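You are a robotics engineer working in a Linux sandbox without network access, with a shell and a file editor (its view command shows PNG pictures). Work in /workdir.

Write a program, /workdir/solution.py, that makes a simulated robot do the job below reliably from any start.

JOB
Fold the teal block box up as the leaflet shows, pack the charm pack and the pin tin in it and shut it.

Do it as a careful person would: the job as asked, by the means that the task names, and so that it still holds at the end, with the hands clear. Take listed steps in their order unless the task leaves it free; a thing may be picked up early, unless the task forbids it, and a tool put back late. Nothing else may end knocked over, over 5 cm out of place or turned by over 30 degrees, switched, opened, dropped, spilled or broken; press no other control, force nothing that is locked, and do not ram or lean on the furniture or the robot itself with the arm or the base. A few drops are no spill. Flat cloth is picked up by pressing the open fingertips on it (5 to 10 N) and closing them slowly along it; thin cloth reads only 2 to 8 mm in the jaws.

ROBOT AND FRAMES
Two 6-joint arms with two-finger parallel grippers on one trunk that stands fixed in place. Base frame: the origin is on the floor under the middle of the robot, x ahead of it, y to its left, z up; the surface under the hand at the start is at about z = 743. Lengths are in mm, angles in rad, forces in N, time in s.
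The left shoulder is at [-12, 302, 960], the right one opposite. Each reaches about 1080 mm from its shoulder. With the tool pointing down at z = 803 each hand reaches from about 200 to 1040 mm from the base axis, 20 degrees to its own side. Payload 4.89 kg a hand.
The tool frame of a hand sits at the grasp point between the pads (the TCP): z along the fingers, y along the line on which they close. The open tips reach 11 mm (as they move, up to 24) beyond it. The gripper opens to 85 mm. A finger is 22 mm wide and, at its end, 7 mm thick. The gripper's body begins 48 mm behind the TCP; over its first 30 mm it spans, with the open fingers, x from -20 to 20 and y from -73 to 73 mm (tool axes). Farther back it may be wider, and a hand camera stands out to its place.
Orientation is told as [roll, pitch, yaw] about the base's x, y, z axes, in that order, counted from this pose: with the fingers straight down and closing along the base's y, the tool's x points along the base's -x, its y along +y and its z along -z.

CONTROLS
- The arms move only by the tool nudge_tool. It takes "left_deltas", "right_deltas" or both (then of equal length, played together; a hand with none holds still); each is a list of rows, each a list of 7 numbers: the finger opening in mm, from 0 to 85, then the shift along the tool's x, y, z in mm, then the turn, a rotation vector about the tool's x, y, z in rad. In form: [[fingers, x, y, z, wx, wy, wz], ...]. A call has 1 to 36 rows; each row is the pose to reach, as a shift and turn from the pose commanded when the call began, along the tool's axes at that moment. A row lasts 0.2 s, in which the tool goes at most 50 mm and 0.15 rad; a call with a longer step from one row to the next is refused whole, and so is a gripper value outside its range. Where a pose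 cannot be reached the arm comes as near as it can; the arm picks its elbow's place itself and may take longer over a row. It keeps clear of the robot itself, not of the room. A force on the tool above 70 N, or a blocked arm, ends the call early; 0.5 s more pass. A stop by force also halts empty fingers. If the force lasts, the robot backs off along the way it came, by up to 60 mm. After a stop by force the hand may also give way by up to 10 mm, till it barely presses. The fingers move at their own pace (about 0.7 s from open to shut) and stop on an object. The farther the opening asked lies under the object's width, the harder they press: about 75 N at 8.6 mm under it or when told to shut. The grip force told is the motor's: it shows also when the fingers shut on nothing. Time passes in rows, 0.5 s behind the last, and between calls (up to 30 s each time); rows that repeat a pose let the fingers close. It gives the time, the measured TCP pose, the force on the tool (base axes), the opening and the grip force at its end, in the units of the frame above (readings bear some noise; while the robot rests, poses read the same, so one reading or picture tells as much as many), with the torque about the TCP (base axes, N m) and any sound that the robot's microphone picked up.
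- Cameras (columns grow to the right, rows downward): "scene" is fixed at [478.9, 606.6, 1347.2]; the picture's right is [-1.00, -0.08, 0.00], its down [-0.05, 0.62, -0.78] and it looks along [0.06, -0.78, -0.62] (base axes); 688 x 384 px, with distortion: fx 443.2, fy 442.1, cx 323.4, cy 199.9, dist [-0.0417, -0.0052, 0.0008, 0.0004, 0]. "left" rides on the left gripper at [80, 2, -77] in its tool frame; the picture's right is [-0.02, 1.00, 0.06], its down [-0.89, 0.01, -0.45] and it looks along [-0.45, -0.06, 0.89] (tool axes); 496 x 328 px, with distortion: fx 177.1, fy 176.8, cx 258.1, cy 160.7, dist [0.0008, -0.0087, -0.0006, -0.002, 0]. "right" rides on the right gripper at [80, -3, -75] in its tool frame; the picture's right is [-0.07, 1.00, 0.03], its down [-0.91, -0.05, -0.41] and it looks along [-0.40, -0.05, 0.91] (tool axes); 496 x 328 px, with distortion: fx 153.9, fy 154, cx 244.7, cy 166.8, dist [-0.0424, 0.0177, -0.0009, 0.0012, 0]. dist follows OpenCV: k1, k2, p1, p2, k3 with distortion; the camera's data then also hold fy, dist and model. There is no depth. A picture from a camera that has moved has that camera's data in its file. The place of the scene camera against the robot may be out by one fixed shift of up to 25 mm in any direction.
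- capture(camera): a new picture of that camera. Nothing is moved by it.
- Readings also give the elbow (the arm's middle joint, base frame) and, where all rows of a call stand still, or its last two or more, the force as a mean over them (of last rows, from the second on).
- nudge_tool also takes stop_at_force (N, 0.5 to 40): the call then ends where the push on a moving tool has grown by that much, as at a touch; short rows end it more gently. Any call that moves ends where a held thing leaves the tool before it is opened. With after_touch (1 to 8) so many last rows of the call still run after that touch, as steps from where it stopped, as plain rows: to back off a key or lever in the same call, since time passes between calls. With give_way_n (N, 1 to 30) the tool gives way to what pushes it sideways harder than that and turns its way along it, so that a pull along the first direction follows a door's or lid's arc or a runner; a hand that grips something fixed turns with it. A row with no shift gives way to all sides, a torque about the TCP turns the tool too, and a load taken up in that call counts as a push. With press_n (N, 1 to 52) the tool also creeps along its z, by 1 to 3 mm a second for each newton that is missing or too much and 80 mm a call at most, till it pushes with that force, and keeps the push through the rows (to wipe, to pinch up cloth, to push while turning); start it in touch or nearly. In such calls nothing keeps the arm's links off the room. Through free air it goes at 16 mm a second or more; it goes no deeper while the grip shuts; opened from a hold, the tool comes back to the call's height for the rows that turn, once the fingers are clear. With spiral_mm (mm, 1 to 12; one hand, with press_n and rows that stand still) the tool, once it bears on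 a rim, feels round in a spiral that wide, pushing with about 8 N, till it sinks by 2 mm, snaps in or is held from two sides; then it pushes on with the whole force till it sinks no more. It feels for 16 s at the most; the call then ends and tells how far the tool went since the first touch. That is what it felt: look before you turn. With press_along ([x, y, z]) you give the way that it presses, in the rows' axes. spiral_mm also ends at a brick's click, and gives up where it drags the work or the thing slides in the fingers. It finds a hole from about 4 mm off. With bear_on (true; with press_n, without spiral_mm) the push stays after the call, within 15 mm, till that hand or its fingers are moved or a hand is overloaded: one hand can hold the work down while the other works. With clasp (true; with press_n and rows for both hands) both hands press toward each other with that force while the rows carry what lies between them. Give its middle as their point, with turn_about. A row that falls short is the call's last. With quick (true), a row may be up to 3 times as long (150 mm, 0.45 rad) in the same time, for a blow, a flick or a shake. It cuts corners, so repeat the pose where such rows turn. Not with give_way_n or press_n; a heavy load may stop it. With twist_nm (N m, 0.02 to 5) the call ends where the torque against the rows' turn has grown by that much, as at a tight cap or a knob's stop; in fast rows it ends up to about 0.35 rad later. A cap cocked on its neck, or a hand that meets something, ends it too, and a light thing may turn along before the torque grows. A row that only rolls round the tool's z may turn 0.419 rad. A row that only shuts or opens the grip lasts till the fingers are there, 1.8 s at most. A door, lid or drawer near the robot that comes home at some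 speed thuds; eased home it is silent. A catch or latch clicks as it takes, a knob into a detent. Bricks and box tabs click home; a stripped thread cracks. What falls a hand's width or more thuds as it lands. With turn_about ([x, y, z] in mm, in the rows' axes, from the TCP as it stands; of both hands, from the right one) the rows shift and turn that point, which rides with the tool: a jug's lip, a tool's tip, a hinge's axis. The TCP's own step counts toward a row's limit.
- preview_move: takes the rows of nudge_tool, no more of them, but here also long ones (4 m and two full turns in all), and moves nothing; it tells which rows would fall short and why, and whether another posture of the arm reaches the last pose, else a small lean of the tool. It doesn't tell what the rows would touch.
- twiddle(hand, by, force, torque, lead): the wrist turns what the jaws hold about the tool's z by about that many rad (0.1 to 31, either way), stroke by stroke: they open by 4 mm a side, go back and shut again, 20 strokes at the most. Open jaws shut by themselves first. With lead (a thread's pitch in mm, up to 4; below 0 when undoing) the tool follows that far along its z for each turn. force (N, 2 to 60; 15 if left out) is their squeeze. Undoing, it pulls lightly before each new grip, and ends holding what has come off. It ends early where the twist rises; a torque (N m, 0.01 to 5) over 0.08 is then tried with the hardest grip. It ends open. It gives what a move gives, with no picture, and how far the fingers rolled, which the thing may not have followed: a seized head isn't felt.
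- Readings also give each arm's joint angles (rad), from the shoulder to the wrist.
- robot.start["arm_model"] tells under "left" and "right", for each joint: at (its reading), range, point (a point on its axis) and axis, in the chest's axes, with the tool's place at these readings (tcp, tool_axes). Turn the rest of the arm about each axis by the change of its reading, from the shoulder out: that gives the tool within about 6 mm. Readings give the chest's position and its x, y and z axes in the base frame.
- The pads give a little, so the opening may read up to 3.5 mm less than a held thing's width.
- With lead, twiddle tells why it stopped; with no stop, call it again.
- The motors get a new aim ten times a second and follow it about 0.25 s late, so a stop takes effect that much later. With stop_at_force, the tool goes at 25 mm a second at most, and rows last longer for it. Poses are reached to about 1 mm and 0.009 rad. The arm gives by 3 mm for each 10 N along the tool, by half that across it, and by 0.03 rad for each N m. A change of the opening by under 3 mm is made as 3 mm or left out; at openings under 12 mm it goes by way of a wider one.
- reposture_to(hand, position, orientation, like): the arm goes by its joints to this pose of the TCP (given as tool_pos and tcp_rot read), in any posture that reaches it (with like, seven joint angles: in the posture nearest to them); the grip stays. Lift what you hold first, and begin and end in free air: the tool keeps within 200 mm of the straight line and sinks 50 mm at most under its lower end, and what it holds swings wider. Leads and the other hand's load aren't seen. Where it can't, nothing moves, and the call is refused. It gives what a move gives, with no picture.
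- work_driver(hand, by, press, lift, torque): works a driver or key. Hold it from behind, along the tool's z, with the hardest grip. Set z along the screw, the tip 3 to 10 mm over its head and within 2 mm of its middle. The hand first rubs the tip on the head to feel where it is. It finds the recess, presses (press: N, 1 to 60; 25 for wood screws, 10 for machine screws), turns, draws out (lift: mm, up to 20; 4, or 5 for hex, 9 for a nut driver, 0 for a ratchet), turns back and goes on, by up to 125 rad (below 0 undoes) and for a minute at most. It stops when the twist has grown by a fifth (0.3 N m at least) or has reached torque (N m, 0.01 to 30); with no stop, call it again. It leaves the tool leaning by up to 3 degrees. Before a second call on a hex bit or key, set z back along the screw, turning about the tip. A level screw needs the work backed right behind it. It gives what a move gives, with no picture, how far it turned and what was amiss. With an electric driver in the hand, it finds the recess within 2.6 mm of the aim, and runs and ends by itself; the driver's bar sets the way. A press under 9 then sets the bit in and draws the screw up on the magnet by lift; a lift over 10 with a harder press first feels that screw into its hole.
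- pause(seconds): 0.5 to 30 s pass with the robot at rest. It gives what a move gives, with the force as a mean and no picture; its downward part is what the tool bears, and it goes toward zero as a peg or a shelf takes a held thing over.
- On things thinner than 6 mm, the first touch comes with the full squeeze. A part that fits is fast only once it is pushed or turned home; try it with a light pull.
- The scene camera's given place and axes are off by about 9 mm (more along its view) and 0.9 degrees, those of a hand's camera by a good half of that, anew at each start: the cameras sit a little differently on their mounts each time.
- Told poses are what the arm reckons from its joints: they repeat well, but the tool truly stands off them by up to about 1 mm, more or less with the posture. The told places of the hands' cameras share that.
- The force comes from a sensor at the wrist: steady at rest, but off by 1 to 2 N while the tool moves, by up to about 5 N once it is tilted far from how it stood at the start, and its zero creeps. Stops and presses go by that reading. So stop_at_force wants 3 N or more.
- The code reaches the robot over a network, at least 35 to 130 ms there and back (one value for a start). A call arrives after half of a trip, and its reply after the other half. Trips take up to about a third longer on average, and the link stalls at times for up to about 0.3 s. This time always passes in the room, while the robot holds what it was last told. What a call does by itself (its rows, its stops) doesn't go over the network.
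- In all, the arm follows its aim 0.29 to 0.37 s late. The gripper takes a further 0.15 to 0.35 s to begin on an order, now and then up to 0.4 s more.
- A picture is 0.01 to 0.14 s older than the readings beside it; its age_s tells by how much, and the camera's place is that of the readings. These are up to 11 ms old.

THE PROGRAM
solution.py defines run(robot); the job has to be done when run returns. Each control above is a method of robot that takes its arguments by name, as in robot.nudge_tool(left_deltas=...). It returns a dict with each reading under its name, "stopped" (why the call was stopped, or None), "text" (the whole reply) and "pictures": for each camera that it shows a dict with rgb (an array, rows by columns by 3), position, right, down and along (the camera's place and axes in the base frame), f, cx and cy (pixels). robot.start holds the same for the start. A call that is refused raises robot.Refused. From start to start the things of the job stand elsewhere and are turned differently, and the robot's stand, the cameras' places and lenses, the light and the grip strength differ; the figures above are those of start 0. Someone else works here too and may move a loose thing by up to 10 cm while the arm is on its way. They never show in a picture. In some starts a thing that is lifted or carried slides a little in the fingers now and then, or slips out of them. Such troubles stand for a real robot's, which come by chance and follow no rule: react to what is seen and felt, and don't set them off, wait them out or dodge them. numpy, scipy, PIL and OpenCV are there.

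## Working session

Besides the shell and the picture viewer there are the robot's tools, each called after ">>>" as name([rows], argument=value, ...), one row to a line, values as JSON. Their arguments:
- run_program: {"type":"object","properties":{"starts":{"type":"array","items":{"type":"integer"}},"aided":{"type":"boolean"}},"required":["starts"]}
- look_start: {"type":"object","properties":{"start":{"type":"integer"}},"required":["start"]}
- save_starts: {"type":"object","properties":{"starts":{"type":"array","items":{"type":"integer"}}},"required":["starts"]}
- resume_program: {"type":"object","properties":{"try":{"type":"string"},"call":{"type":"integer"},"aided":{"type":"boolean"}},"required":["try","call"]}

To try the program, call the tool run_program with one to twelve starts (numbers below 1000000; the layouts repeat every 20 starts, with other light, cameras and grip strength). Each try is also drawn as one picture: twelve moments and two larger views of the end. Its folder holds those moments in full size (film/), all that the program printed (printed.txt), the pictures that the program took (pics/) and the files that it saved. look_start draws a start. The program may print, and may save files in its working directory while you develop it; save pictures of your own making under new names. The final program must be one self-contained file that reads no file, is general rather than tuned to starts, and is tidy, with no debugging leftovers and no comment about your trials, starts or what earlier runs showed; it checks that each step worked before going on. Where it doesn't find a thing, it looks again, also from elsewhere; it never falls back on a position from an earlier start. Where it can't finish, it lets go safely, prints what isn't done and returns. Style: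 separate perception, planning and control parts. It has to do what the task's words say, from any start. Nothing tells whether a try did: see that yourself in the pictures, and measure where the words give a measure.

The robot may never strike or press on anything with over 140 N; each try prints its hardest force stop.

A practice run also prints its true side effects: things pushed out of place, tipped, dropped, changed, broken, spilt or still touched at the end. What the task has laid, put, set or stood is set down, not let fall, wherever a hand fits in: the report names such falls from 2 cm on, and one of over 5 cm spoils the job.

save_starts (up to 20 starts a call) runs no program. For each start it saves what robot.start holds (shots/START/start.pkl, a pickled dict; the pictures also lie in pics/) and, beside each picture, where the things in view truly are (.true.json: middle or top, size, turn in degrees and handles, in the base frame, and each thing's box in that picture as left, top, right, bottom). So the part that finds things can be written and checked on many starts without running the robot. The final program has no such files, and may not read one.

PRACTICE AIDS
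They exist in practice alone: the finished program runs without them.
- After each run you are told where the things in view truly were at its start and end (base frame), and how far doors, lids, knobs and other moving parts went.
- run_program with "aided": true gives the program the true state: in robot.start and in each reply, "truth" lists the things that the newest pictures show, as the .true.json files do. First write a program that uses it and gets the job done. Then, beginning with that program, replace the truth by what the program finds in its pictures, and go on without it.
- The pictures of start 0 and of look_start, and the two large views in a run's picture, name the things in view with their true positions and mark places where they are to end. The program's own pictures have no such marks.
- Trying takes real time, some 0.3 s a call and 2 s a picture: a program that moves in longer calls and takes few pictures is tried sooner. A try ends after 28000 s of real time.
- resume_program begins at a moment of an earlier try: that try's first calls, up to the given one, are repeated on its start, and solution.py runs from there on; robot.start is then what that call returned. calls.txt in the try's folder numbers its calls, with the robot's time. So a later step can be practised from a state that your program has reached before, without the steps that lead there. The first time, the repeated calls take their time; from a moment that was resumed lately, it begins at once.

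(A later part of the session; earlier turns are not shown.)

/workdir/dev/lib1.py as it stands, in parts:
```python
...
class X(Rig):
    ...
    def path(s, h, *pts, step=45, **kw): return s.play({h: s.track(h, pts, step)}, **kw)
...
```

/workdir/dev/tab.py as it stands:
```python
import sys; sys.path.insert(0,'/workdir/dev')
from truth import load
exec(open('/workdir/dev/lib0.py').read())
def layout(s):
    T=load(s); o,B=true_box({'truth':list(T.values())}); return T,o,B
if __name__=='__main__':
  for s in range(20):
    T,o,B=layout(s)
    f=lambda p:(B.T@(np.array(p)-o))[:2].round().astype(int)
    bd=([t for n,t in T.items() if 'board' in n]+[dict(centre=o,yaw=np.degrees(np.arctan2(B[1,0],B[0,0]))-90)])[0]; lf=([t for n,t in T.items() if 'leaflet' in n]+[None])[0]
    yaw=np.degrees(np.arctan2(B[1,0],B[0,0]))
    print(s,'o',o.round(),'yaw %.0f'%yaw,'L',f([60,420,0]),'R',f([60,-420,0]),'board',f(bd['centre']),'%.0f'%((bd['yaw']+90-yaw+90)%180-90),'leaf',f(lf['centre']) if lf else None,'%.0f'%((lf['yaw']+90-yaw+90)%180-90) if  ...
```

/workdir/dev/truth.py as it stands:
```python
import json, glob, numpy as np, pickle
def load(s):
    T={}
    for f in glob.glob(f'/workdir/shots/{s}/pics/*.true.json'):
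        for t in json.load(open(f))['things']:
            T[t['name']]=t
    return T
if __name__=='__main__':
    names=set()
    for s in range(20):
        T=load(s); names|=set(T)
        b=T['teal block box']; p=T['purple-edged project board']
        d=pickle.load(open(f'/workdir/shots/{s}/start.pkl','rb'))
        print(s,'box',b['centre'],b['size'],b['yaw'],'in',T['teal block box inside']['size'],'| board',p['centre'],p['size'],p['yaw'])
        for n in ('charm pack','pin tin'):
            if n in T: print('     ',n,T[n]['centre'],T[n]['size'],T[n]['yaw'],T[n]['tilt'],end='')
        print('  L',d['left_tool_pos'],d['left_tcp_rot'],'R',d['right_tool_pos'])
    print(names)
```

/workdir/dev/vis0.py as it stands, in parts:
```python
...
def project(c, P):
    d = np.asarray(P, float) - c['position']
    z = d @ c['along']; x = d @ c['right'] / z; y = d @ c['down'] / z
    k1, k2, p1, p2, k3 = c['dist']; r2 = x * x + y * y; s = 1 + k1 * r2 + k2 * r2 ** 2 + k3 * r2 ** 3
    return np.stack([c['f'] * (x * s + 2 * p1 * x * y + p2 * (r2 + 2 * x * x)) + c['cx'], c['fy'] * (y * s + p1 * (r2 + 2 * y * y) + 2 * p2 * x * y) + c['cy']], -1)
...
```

```bash
cd /workdir
for f in e10 e11 e12; do echo "#### $f"; cat dev/$f.py; done; cat runs/015_start22/printed.txt | cut -c1-200; cat runs/016_start2/printed.txt | cut -c1-220 | head -20; cat runs/012_start2/printed.txt | cut -c1-220
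```

```text
#### e10
def run(robot):
    g = X(robot); h = 'right'; V = -45; sg = -1
    g.hold('left', 35, 50, ori(90, 10, 20))
    g.locate(); R = ori(180); L = 53.5; hinge = 81.5
    g.path(h, dict(p=(sg * (hinge + L + 17), V, 60), R=R, w=0), (sg * (hinge + L + 17), V, 3))
    g.path(h, (sg * (hinge + L + 17), V, -3), step=1, stop_at_force=3)
    z0 = g.tip(h)[2]; r = L - 3
    g.path(h, (sg * (hinge + L + 16), V, z0 - .7), dict(p=(sg * (hinge + r + 11), V, z0 - .7), step=4), (sg * (hinge + r + 11), V, z0 - .7), *[(sg * (hinge + r * cosd(a) + 11), V, z0 - .7 + r * sind(a)) for a in (10, 25, 45)])
    z0 = max(z0, -1)
    def P(a, r=44): return (sg * (81.5 + 11 + r * cosd(a) + 1.5 * sind(a)), V, z0 + 1.5 + r * sind(a) - 1.5 * cosd(a))
    def rep(tag): print(tag, g.F(h), angles(g.last).split(' box')[0], end=' | ')
    robot.capture(camera='right')
    g.path(h, (sg * 150, V, 35), (sg * 150, V, 3)); rep('rest')
    g.path(h, (sg * 143, V, 4), (sg * 138.5, V, 16), (sg * 122, V, 30), P(90), step=12); rep('90')
    g.path(h, *[P(a) for a in np.linspace(90, 150, 6)], *[P(a) for a in np.linspace(155, 185, 7)], P(185)); rep('max')
    g.path(h, *[P(a, 40) for a in np.linspace(170, 90, 6)], (sg * 135, V, 35)); rep('rest')
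    g.last = robot.pause(seconds=4); rep('later')
#### e11
def run(robot):
    g = X(robot); h = 'right'; V = -42; L = 53.5; hinge = 81.5
    def rep(tag): print(tag, g.tip(h)[[0, 2]], g.F(h)[[0, 2]], angles(g.last).split(' box')[0], end=' | ')
    for sg, R, off in ((-1, ori(180), 11), (1, ori(-90), 6)):
        if sg > 0:
            t = g.tip('left'); g.path('left', (t[0], t[1], 40)); g.sync('left')
        g.hold('left', -sg * 32, 50, ori(90, -sg * 10, 20))
        g.locate()
        t = g.tip(h)
        g.path(h, (t[0], t[1], max(90, t[2])), dict(p=(sg * (hinge + L + off + 6), V, 90), R=R, w=0), (sg * (hinge + L + off + 6), V, 4))
        g.path(h, (sg * (hinge + L + off + 6), V, -4), step=1, stop_at_force=3)
        z0 = g.tip(h)[2]; r = L - 6
        g.path(h, (sg * (hinge + L + off + 1), V, z0 - .7))
        g.press(h, 14, (-sg, 0, 0), rows=1); rep('push')
        t = g.tip(h, True)
        g.path(h, *[t + (-sg * r * (1 - cosd(a)), 0, r * sind(a)) for a in (10, 25, 45)]); rep('lift')
        def P(a, r=44): return (sg * (81.5 + off + r * cosd(a) + 1.5 * sind(a)), V, z0 + 1.5 + r * sind(a) - 1.5 * cosd(a))
        g.path(h, (sg * (145 + off), V, 35)); g.sync(h)
        robot.capture(camera='right')
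        g.path(h, (sg * (140 + off), V, 3)); rep('rest')
        g.path(h, (sg * (134 + off), V, 4), (sg * (127.5 + off), V, 16), (sg * (111 + off), V, 30), P(90), step=12); rep('90')
        g.path(h, *[P(a) for a in np.linspace(90, 150, 6)], *[P(a) for a in np.linspace(155, 185, 7)], P(185)); rep('max')
        g.path(h, *[P(a, 40) for a in np.linspace(170, 90, 6)], (sg * 135, V, 35)); rep('rest')
        g.last = robot.pause(seconds=2); rep('later'); print()
#### e12
def run(robot):
    g = X(robot); h = 'right'; V = -42; L = 53.5; hinge = 81.5
    def rep(tag): print(tag, g.tip(h)[[0, 2]], g.F(h)[[0, 2]], g.F('left')[[0, 2]], angles(g.last).split(' box')[0], end=' | ')
    for sg, R, off in ((-1, ori(180), 11), (1, ori(-90), 6)):
        if sg > 0:
            t = g.tip('left'); g.path('left', (t[0], t[1], 40)); g.sync('left')
        g.hold('left', -sg * 32, 50, ori(90, -sg * 10, 20))
        g.locate()
        t = g.tip(h)
        g.path(h, (t[0], t[1], max(90, t[2])), dict(p=(sg * (hinge + L + off + 6), V, 90), R=R, w=0), (sg * (hinge + L + off + 6), V, 4))
        g.path(h, (sg * (hinge + L + off + 6), V, -4), step=1, stop_at_force=3)
        z0 = g.tip(h)[2]; r = L - 4
        for k in range(4):
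            g.path(h, (sg * (hinge + r + off), V, z0 - .7), step=4); rep('push')
            f = sg * g.F(h)[0]
            if f > 12: break
            r -= min(4, (14 - f) * .5)
        t = g.tip(h, True)
        for a in (3, 10, 40):
            g.path(h, t + (-sg * r * (1 - cosd(a)), 0, r * sind(a))); rep('lift')
        g.path(h, (sg * (145 + off), V, 35))
        robot.capture(camera='right')
        g.path(h, (sg * (140 + off), V, 3)); rep('rest'); print()
STOP stopped in row 8 (right hand): the force on the tool changed by as much as 
push [-144.2   -0.4] [-8.6  4. ] [-4.  34.1]  | push [-141.9   -0.2] [-10.6   4.1] [ 1.1 33.5]  | push [-141.    -0.5] [-12.3   5.1] [ 2.2 33.3]  | lift [-140.3   -0.3] [-10.6   0.5] [ 3.4 33.4]  | li
STOP stopped in row 8 (right hand): the force on the tool changed by as much as 
push [139.4  -0.3] [7.1 0.3] [-4.4 34.3]  | push [137.7  -0.4] [11.9  1. ] [-5.8 34.7]  | push [137.1  -0.4] [12.3 -0.2] [-6.6 34.6]  | lift [136.2   1.7] [12.5 -0.6] [-6.9 34.8] rs=2 | lift [135.9   
on [ 0.7 83.4 56.3] [ 1.3 -0.1  4.8] 85.6 fw=48 iw=18 lbe=88 lfe=87 ls=80 rbe=92 rfe=87 rs=76 wt=13 box [628.0, 39.0, 746.0] 6.0 0 
closed [ 3.4 82.7 19.4] [ 2.7  2.7 20.7] 50.5 fw=47 iw=18 lbe=88 lfe=88 ls=91 rbe=92 rfe=88 rs=92 wt=13 box [628.0, 38.0, 746.0] 5.0 0 
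held [ 3.7 82.7 19.3] [ 1.6  0.9 29.1] 49.9 fw=47 iw=18 lbe=88 lfe=88 ls=92 rbe=92 rfe=88 rs=92 wt=13 box [628.0, 38.0, 746.0] 5.0 0 
100 [  0.6 -98.4  92.1] [-1.1 -0.7  0.3] 42.5 fw=74 iw=23 lbe=88 lfe=89 ls=92 rbe=92 rfe=89 rs=92 wt=18 box [628.0, 38.0, 746.0] 5.0 0 
top 45 [  0.5 -82.2  87.4] [ 0.2 -0.4  2.2] 42.5 fw=80 iw=29 lbe=88 lfe=89 ls=92 rbe=92 rfe=89 rs=92 wt=23 box [628.0, 38.0, 746.0] 6.0 0 
top 70 [  0.4 -71.2  71.6] [-0.8  1.2  4.1] 42.5 fw=80 iw=44 lbe=88 lfe=89 ls=92 rbe=92 rfe=89 rs=92 wt=38 box [628.0, 38.0, 746.0] 6.0 0 
top 88 [  0.4 -68.8  59. ] [-1.4  0.6  6.3] 42.5 fw=79 iw=46 lbe=88 lfe=89 ls=92 rbe=92 rfe=89 rs=92 wt=57 box [628.0, 38.0, 746.0] 6.0 0 
down [  0.6 -68.6  53.5] [-3.9 -2.2 23.8] 42.8 fw=78 iw=45 lbe=88 lfe=89 ls=92 rbe=92 rfe=89 rs=92 wt=73 box [628.0, 38.0, 746.0] 6.0 0 
down [  1.4 -68.2  52.7] [-9.8 -3.7 52.2] 44.3 fw=78 iw=48 lbe=88 lfe=90 ls=92 rbe=92 rfe=89 rs=92 wt=71 box [628.0, 38.0, 746.0] 6.0 0 
STOP stopped in row 6 (right hand): the held thing left the tool; the commanded 
close [  0.6 -68.2  26.3] [-0.1  2.7  1.2] 23.2 fw=90 iw=112 lbe=88 lfe=90 ls=92 rbe=92 rfe=90 rs=92 wt=67 box [628.0, 38.0, 746.0] 6.0 0 
STOP stopped in row 4 (right hand): the held thing left the tool; the commanded 
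close [ -1.4 -71.4  24. ] [-2.1  4.4  2.2] 11.5 fw=90 iw=109 lbe=84 lfe=90 ls=92 rbe=89 rfe=90 rs=92 wt=71 box [629.0, 35.0, 746.0] 6.0 0 
close [ -0.7 -72.4  23.5] [-4.7 32.7 17.6] 8.7 fw=90 iw=108 lbe=84 lfe=90 ls=92 l=-1 rbe=88 rfe=90 rs=92 wt=72 box [629.0, 34.0, 746.0] 6.0 0 
time_s: 167.9
left_tool_pos: [622.3, 120.8, 785.1]
left_tcp_rot: [0.021, -0.002, -1.476]
left_force: [-0.6, -0.5, 30.9]
left_mean force: [0.46, -0.86, 29.24]
left_still pressing with: 30
STOP stopped in row 6 (right hand): the force on the tool changed by as much as 
edge [   0.3 -208.9   -0.4] F [-0.5 -7.1  1.2] lbe=88 lfe=87 ls=76 rbe=92 rfe=87 rs=67 box [627.0, 38.0, 746.0] 6.0 0 
lift [   0.4 -190.9   41.1] F [ -1.5 -10.    6.3] iw=30 lbe=88 lfe=87 ls=76 rbe=92 rfe=87 rs=67 wt=19 box [627.0, 39.0, 746.0] 6.0 0 
rest [   0.5 -214.6    7.8] F [-0.  -0.4 -0.7] iw=10 lbe=88 lfe=87 ls=76 rbe=92 rfe=87 rs=67 wt=5 box [627.0, 39.0, 746.0] 6.0 0 
60 [   0.5 -144.4   77. ] F [ 2.  -2.6  0. ] fw=37 iw=29 lbe=88 lfe=87 ls=76 rbe=92 rfe=87 rs=67 wt=23 box [627.0, 39.0, 746.0] 6.0 0 
100 [  0.1 -81.8  88.4] F [ 1.5 -1.   1.6] fw=77 iw=29 lbe=88 lfe=87 ls=76 rbe=92 rfe=87 rs=67 wt=23 box [627.0, 39.0, 746.0] 6.0 0 
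top 45 [ -0.1 -67.5  81.5] F [-0.4 -0.3  2.9] fw=88 iw=29 lbe=88 lfe=91 ls=76 rbe=92 rfe=97 rs=67 wt=23 box [628.0, 39.0, 746.0] 6.0 0 
top 65 [ -0.3 -58.   72.1] F [-0.8  0.4  9.3] fw=92 iw=36 lbe=88 lfe=99 ls=77 rbe=92 rfe=109 rs=68 wt=27 box [628.0, 39.0, 746.0] 6.0 0 
top 85 [ -0.  -55.7  68.8] F [-7.7 -4.4 33.5] fw=93 iw=42 lbe=88 lfe=102 ls=78 rbe=92 rfe=115 rs=71 wt=32 box [628.0, 39.0, 746.0] 6.0 0 
rest [   0.1 -180.8   96.3] F [-0.8  0.3 -1.3] fw=48 iw=18 lbe=88 lfe=87 ls=78 rbe=92 rfe=87 rs=72 wt=13 box [628.0, 39.0, 746.0] 6.0 0 
```

```bash
cd /workdir && python - <<'EOF'
import pickle, numpy as np
np.set_printoptions(suppress=True, precision=3, linewidth=200)
d=pickle.load(open('shots/2/start.pkl','rb'))
print([k for k in d])
for h in ('left','right'):
    m=d['arm_model'][h]
    for k in m: print(h,k,np.array(m[k]).round(3).tolist())
for s in range(20):
    d=pickle.load(open(f'shots/{s}/start.pkl','rb'))
    print(s,d['left_tool_pos'],np.round(d['left_joint angles'],1),d['right_tool_pos'],np.round(d['right_joint angles'],1), np.round(d['pictures']['scene']['position']))
EOF
```

```text
['stopped', 'text', 'time_s', 'left_tool_pos', 'left_tcp_rot', 'left_force', 'left_wrist_torque', 'left_width', 'left_grip_force', 'left_joint angles', 'left_elbow', 'right_tool_pos', 'right_tcp_rot', 'right_force', 'right_wrist_torque', 'right_width', 'right_grip_force', 'right_joint angles', 'right_elbow', 'chest position', 'chest axes', 'pictures', 'arm_model']
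left at [0.286, 0.164, 0.0, 1.711, 1.875, 1.573, 0.282]
left range [[-2.967, 2.967], [-1.658, 1.955], [0.0, 0.0], [0.035, 2.862], [-1.152, 4.765], [-2.967, 2.967], [-3.054, 3.054]]
left point [[60.0, 420.0, 0.0], [21.1, 287.6, 0.0], [21.1, 287.6, 0.0], [124.7, 393.7, 419.3], [483.5, 288.2, 301.6], [447.6, 166.3, 301.6], [543.6, 138.3, 201.5]]
left axis [[0.0, 0.0, -1.0], [0.282, 0.959, 0.0], [0.0, 0.0, 0.0], [0.282, 0.959, 0.0], [-0.282, -0.959, 0.0], [0.959, -0.282, -0.0], [-0.0, -0.002, 1.0]]Traceback (most recent call last):
  File "<stdin>", line 7, in <module>
numpy._core._exceptions._UFuncOutputCastingError: Cannot cast ufunc 'multiply' output from dtype('float64') to dtype('bool') with casting rule 'same_kind'
```

```bash
cd /workdir && python - <<'EOF'
import pickle, numpy as np
np.set_printoptions(suppress=True, precision=3, linewidth=200)
d=pickle.load(open('shots/2/start.pkl','rb'))
for h in ('left','right'):
    m=d['arm_model'][h]
    for k in m:
        if h=='right' or k in('tcp','tool_axes'): print(h,k,m[k])
print(d['left_tool_pos'],d['left_tcp_rot'],d['chest position'],d['chest axes'])
for s in range(20):
    d=pickle.load(open(f'shots/{s}/start.pkl','rb'))
    print(s,np.round(d['left_tool_pos']),np.round(d['left_joint angles'],1)[[0,1,3,4,5,6]],np.round(d['right_tool_pos']),np.round(d['right_joint angles'],1)[[0,1,3,4,5,6]], np.round(d['pictures']['scene']['position']))
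EOF
```

```text
left tcp [543.6, 138.6, 59.5]
left tool_axes [[-1.0, 0.0043, -0.0001], [0.0043, 1.0, 0.0018], [0.0001, 0.0018, -1.0]]
right at [-0.24295, 0.07103, 0.0, 1.81741, 1.88757, 1.5708, -0.2419]
right range [[-2.96706, 2.96706], [-1.65806, 1.95477], [0.0, 0.0], [0.03491, 2.86234], [-1.15192, 4.76475], [-2.96706, 2.96706], [-3.05433, 3.05433]]
right point [[60.0, -420.0, 0.0], [93.2, -286.1, 0.0], [93.2, -286.1, 0.0], [91.0, -420.5, 423.9], [452.4, -510.0, 301.5], [483.0, -386.8, 301.5], [579.9, -410.8, 201.4]]
right axis [[0.0, 0.0, 1.0], [0.2406, 0.9706, 0.0], [0.0, 0.0, 0.0], [0.2406, 0.9706, 0.0], [-0.2406, -0.9706, 0.0], [-0.9706, 0.2406, 0.0009], [-0.0009, 0.0002, -1.0]]
right slides [False, False, False, False, False, False, False]
right tcp [579.8, -410.8, 59.3]
right tool_axes [[-1.0, 0.0011, 0.0009], [0.0011, 1.0, 0.0002], [-0.0009, 0.0002, -1.0]]
[543.6, 138.7, 1019.5] [0.002, 0.0, -0.003] [-0.0, 0.1, 960.1] [[1.0, 0.0, 0.0], [0.0, 1.0, 0.0], [0.0, 0.0, 1.0]]
0 [ 559.  -43. 1016.] [0.6 0.4 1.3 1.8 1.6 0.6] [ 328. -455. 1062.] [-0.7 -0.7  2.2  1.6  1.6 -0.6] [ 479.  607. 1347.]
1 [ 559.   38. 1022.] [0.4 0.3 1.5 1.8 1.6 0.4] [ 503. -358. 1006.] [-0.2 -0.1  2.   1.9  1.6 -0.2] [ 439. -229. 1717.]
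2 [ 544.  139. 1020.] [0.3 0.2 1.7 1.9 1.6 0.3] [ 580. -411. 1019.] [-0.2  0.1  1.8  1.9  1.6 -0.2] [ 345.  677. 1362.]
3 [578. 428. 988.] [-0.3  0.1  1.9  2.   1.6 -0.3] [ 557.  -63. 1037.] [0.4 0.3 1.5 1.8 1.6 0.4] [ 604.   22. 1752.]
4 [661. 170. 993.] [0.2 0.4 1.5 1.9 1.6 0.2] [ 512. -228. 1030.] [ 0.1 -0.   1.9  1.9  1.6  0.1] [-113. 1434. 2193.]
5 [ 599.   97. 1080.] [0.3 0.3 1.4 1.7 1.6 0.3] [ 486. -277.  993.] [ 0.  -0.1  2.   2.   1.6  0. ] [ 551.  534. 1498.]
6 [ 662.  399. 1093.] [-0.2  0.2  1.4  1.7  1.6 -0.2] [ 618. -198. 1087.] [0.2 0.2 1.5 1.7 1.6 0.2] [ 858. -364. 1582.]
7 [ 604.  277. 1041.] [0.  0.2 1.7 1.8 1.6 0. ] [ 589. -171. 1021.] [0.2 0.2 1.6 1.9 1.6 0.2] [ 597. -150. 1762.]
8 [684. 344. 996.] [-0.1  0.3  1.5  1.9  1.6 -0.1] [ 653. -162. 1010.] [0.2 0.4 1.5 1.8 1.6 0.2] [ 249.  210. 1594.]
9 [ 559.   36. 1056.] [0.4 0.3 1.4 1.7 1.6 0.4] [ 617. -518. 1077.] [-0.4  0.1  1.6  1.7  1.6 -0.4] [ 320.  629. 1462.]
10 [687. 386. 989.] [-0.2  0.3  1.6  1.9  1.6 -0.2] [ 660. -175.  986.] [0.2 0.4 1.5 1.9 1.6 0.2] [ 414.  176. 1717.]
11 [ 527.  192. 1010.] [0.2 0.1 1.8 1.9 1.6 0.2] [ 515. -221. 1004.] [0.1 0.  1.9 1.9 1.6 0.1] [ 150. -335. 1580.]
12 [ 559.   39. 1034.] [0.4 0.3 1.5 1.8 1.6 0.4] [ 475. -487. 1071.] [-0.5 -0.2  1.9  1.7  1.6 -0.5] [ 145.  -34. 1733.]
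13 [ 520.  208. 1094.] [ 0.2 -0.   1.7  1.7  1.6  0.2] [ 595. -246. 1093.] [0.1 0.1 1.6 1.7 1.6 0.1] [ 644. -128. 1737.]
14 [ 558.   54. 1061.] [0.4 0.3 1.5 1.7 1.6 0.4] [ 490. -435.  992.] [-0.4 -0.1  2.1  2.   1.6 -0.4] [  62.  509. 1376.]
15 [ 640.  284. 1082.] [0.  0.2 1.5 1.7 1.6 0. ] [ 665. -199. 1023.] [0.1 0.4 1.5 1.8 1.6 0.1] [ 174.  704. 1513.]
16 [ 508.  236. 1071.] [ 0.1 -0.   1.8  1.8  1.6  0.1] [ 581. -263. 1090.] [0.  0.1 1.6 1.7 1.6 0. ] [ 523.   77. 1750.]
17 [ 520.  208. 1050.] [0.2 0.  1.8 1.8 1.6 0.2] [ 485. -280. 1081.] [ 0.  -0.1  1.9  1.7  1.6  0. ] [  28.  898. 1541.]
18 [ 560.   21. 1070.] [0.5 0.3 1.4 1.7 1.6 0.5] [ 432. -358.  982.] [-0.2 -0.3  2.2  2.   1.6 -0.2] [ 230.  697. 1312.]
19 [705. 311. 980.] [-0.   0.4  1.5  1.9  1.6 -0. ] [ 565. -273. 1085.] [0.  0.  1.7 1.7 1.6 0. ] [ 467.   68. 1716.]
```

```bash
cd /workdir && mkdir -p src
cat > src/a_geom.py <<'EOF'
"""Folds the teal block box, packs the charm pack and the pin tin into it and shuts it.

One hand pins the card to the board while the other folds. Card springs back by about half,
so panels that must stand by themselves are creased far beyond a right angle; the lid's flap is
left springy, because its friction is what keeps the lid shut.

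Parts: geometry, models of the box and the arms, perception, planning, control, the job.
Lengths are in mm, forces in N, and angles in degrees except those of the arm's joints.
"""
from collections import namedtuple
from itertools import product

import cv2
import numpy as np
from scipy.spatial.distance import cdist
from scipy.spatial.transform import Rotation

HANDS = ('left', 'right')
OTHER = {'left': 'right', 'right': 'left'}


class StepFailed(Exception):
    """A step of the job could not be done."""


# ---------------------------------------------------------------------------------- geometry

UP = np.array([0.0, 0.0, 1.0])


def sin(degrees):
    return np.sin(np.radians(degrees))


def cos(degrees):
    return np.cos(np.radians(degrees))


def vec(*parts):
    return np.hstack(parts).astype(float)


def unit(v):
    return v / np.linalg.norm(v, axis=-1, keepdims=True)


def turn(degrees):
    """The rotation matrix of a rotation vector."""
    return cv2.Rodrigues(np.radians(np.asarray(degrees, float)))[0]


def turn_between(a, b):
    """The rotation vector (rad, in the axes of a) that takes the axes a to the axes b."""
    return Rotation.from_matrix(a.T @ b).as_rotvec()


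class Frame(namedtuple('Frame', 'origin axes')):
    """A rigid placement; calling it maps its own coordinates to its parent's."""

    def __call__(self, points):
        return self.origin + np.asarray(points, float) @ self.axes.T

    def local(self, points):
        return (np.asarray(points, float) - self.origin) @ self.axes

    def then(self, child):
        return Frame(self(child.origin), self.axes @ child.axes)


EOF
cat > dev/outline.py <<'EOF'
import sys; sys.path.insert(0,'/workdir/dev')
from tab import layout
from vis0 import project
import numpy as np, cv2, pickle
S=3
U,V=np.meshgrid(np.arange(-150,150,1/S),np.arange(-215,365,1/S),indexing='ij')
# rough template
def poly(pts): return np.int32([[(v+215)*S,(u+150)*S] for u,v in pts])
half=[(0,-197.5),(79,-197.5),(82,-143),(117,-143),(135,-125),(135,125),(117,143),(80,143),(121,186),(121,277),(77,295),(70,303),(58,347),(0,347)]
M=np.zeros(U.shape,np.float32); cv2.fillPoly(M,[poly(half+[(-u,v) for u,v in half[::-1]])],1)
acc=np.zeros(U.shape+(3,)); W=np.zeros(U.shape); accT=np.zeros(U.shape)
for s in range(20):
    T,o,B=layout(s); d=pickle.load(open(f'/workdir/shots/{s}/start.pkl','rb'))
    for n,c in d['pictures'].items():
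        q=project(c,o+U[...,None]*B[:,0]+V[...,None]*B[:,1]+[0,0,2.5]).astype(np.float32)
        im=cv2.remap(c['rgb'],q[...,0],q[...,1],cv2.INTER_CUBIC).astype(np.float32)
        ok=(q[...,0]>1)&(q[...,0]<c['rgb'].shape[1]-2)&(q[...,1]>1)&(q[...,1]<c['rgb'].shape[0]-2)
        dd=im[...,1]-im[...,0]; t=(dd-np.median(dd[(M==0)&ok]) if ((M==0)&ok).any() else dd); lev=np.median(t[(M>0)&ok]) if ((M>0)&ok).any() else 0
        if lev<20: continue
        t=np.clip(t/lev,0,1); cover=((t>.5)&(M>0)&ok).sum()/M.sum()
        if cover<.9 or n=='scene': continue
        try: cc,H=cv2.findTransformECC(cv2.GaussianBlur(M,(0,0),6),cv2.GaussianBlur(t*ok,(0,0),6),np.eye(3,dtype=np.float32),cv2.MOTION_HOMOGRAPHY,(3,60,1e-5),None,1)
        except cv2.error: continue
        w=lambda a:cv2.warpPerspective(a,H,M.shape[::-1],flags=cv2.INTER_LINEAR|cv2.WARP_INVERSE_MAP)
        k=w(ok.astype(np.float32)); acc+=w(im)*k[...,None]; accT+=w(t)*k; W+=k; print(s,n,round(cover,2),round(cc,3))
im=(255*(acc/np.maximum(W,1e-3)[...,None]/255)**.6).astype(np.uint8)[...,::-1].copy()
for u in range(-150,150,10):
    for v in range(-210,365,10):
        cv2.circle(im,((v+215)*S,(u+150)*S),1,(0,0,255) if u%50 and v%50 else (0,255,255),-1)
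cv2.imwrite('/workdir/dev/m1.png',im)
EOF
python dev/outline.py
```

```text
0 left 0.95 0.941
1 left 0.95 0.979
2 left 0.99 0.98
3 left 0.93 0.901
4 left 0.96 0.967
5 left 0.95 0.963
6 right 0.94 0.949
6 left 0.98 0.981
7 left 0.98 0.978
8 right 0.91 0.933
8 left 0.95 0.953
10 left 0.93 0.913
11 left 0.99 0.975
13 right 0.9 0.898
13 left 0.94 0.908
15 left 0.91 0.931
16 right 0.93 0.963
17 right 0.9 0.851
19 left 0.94 0.976
```

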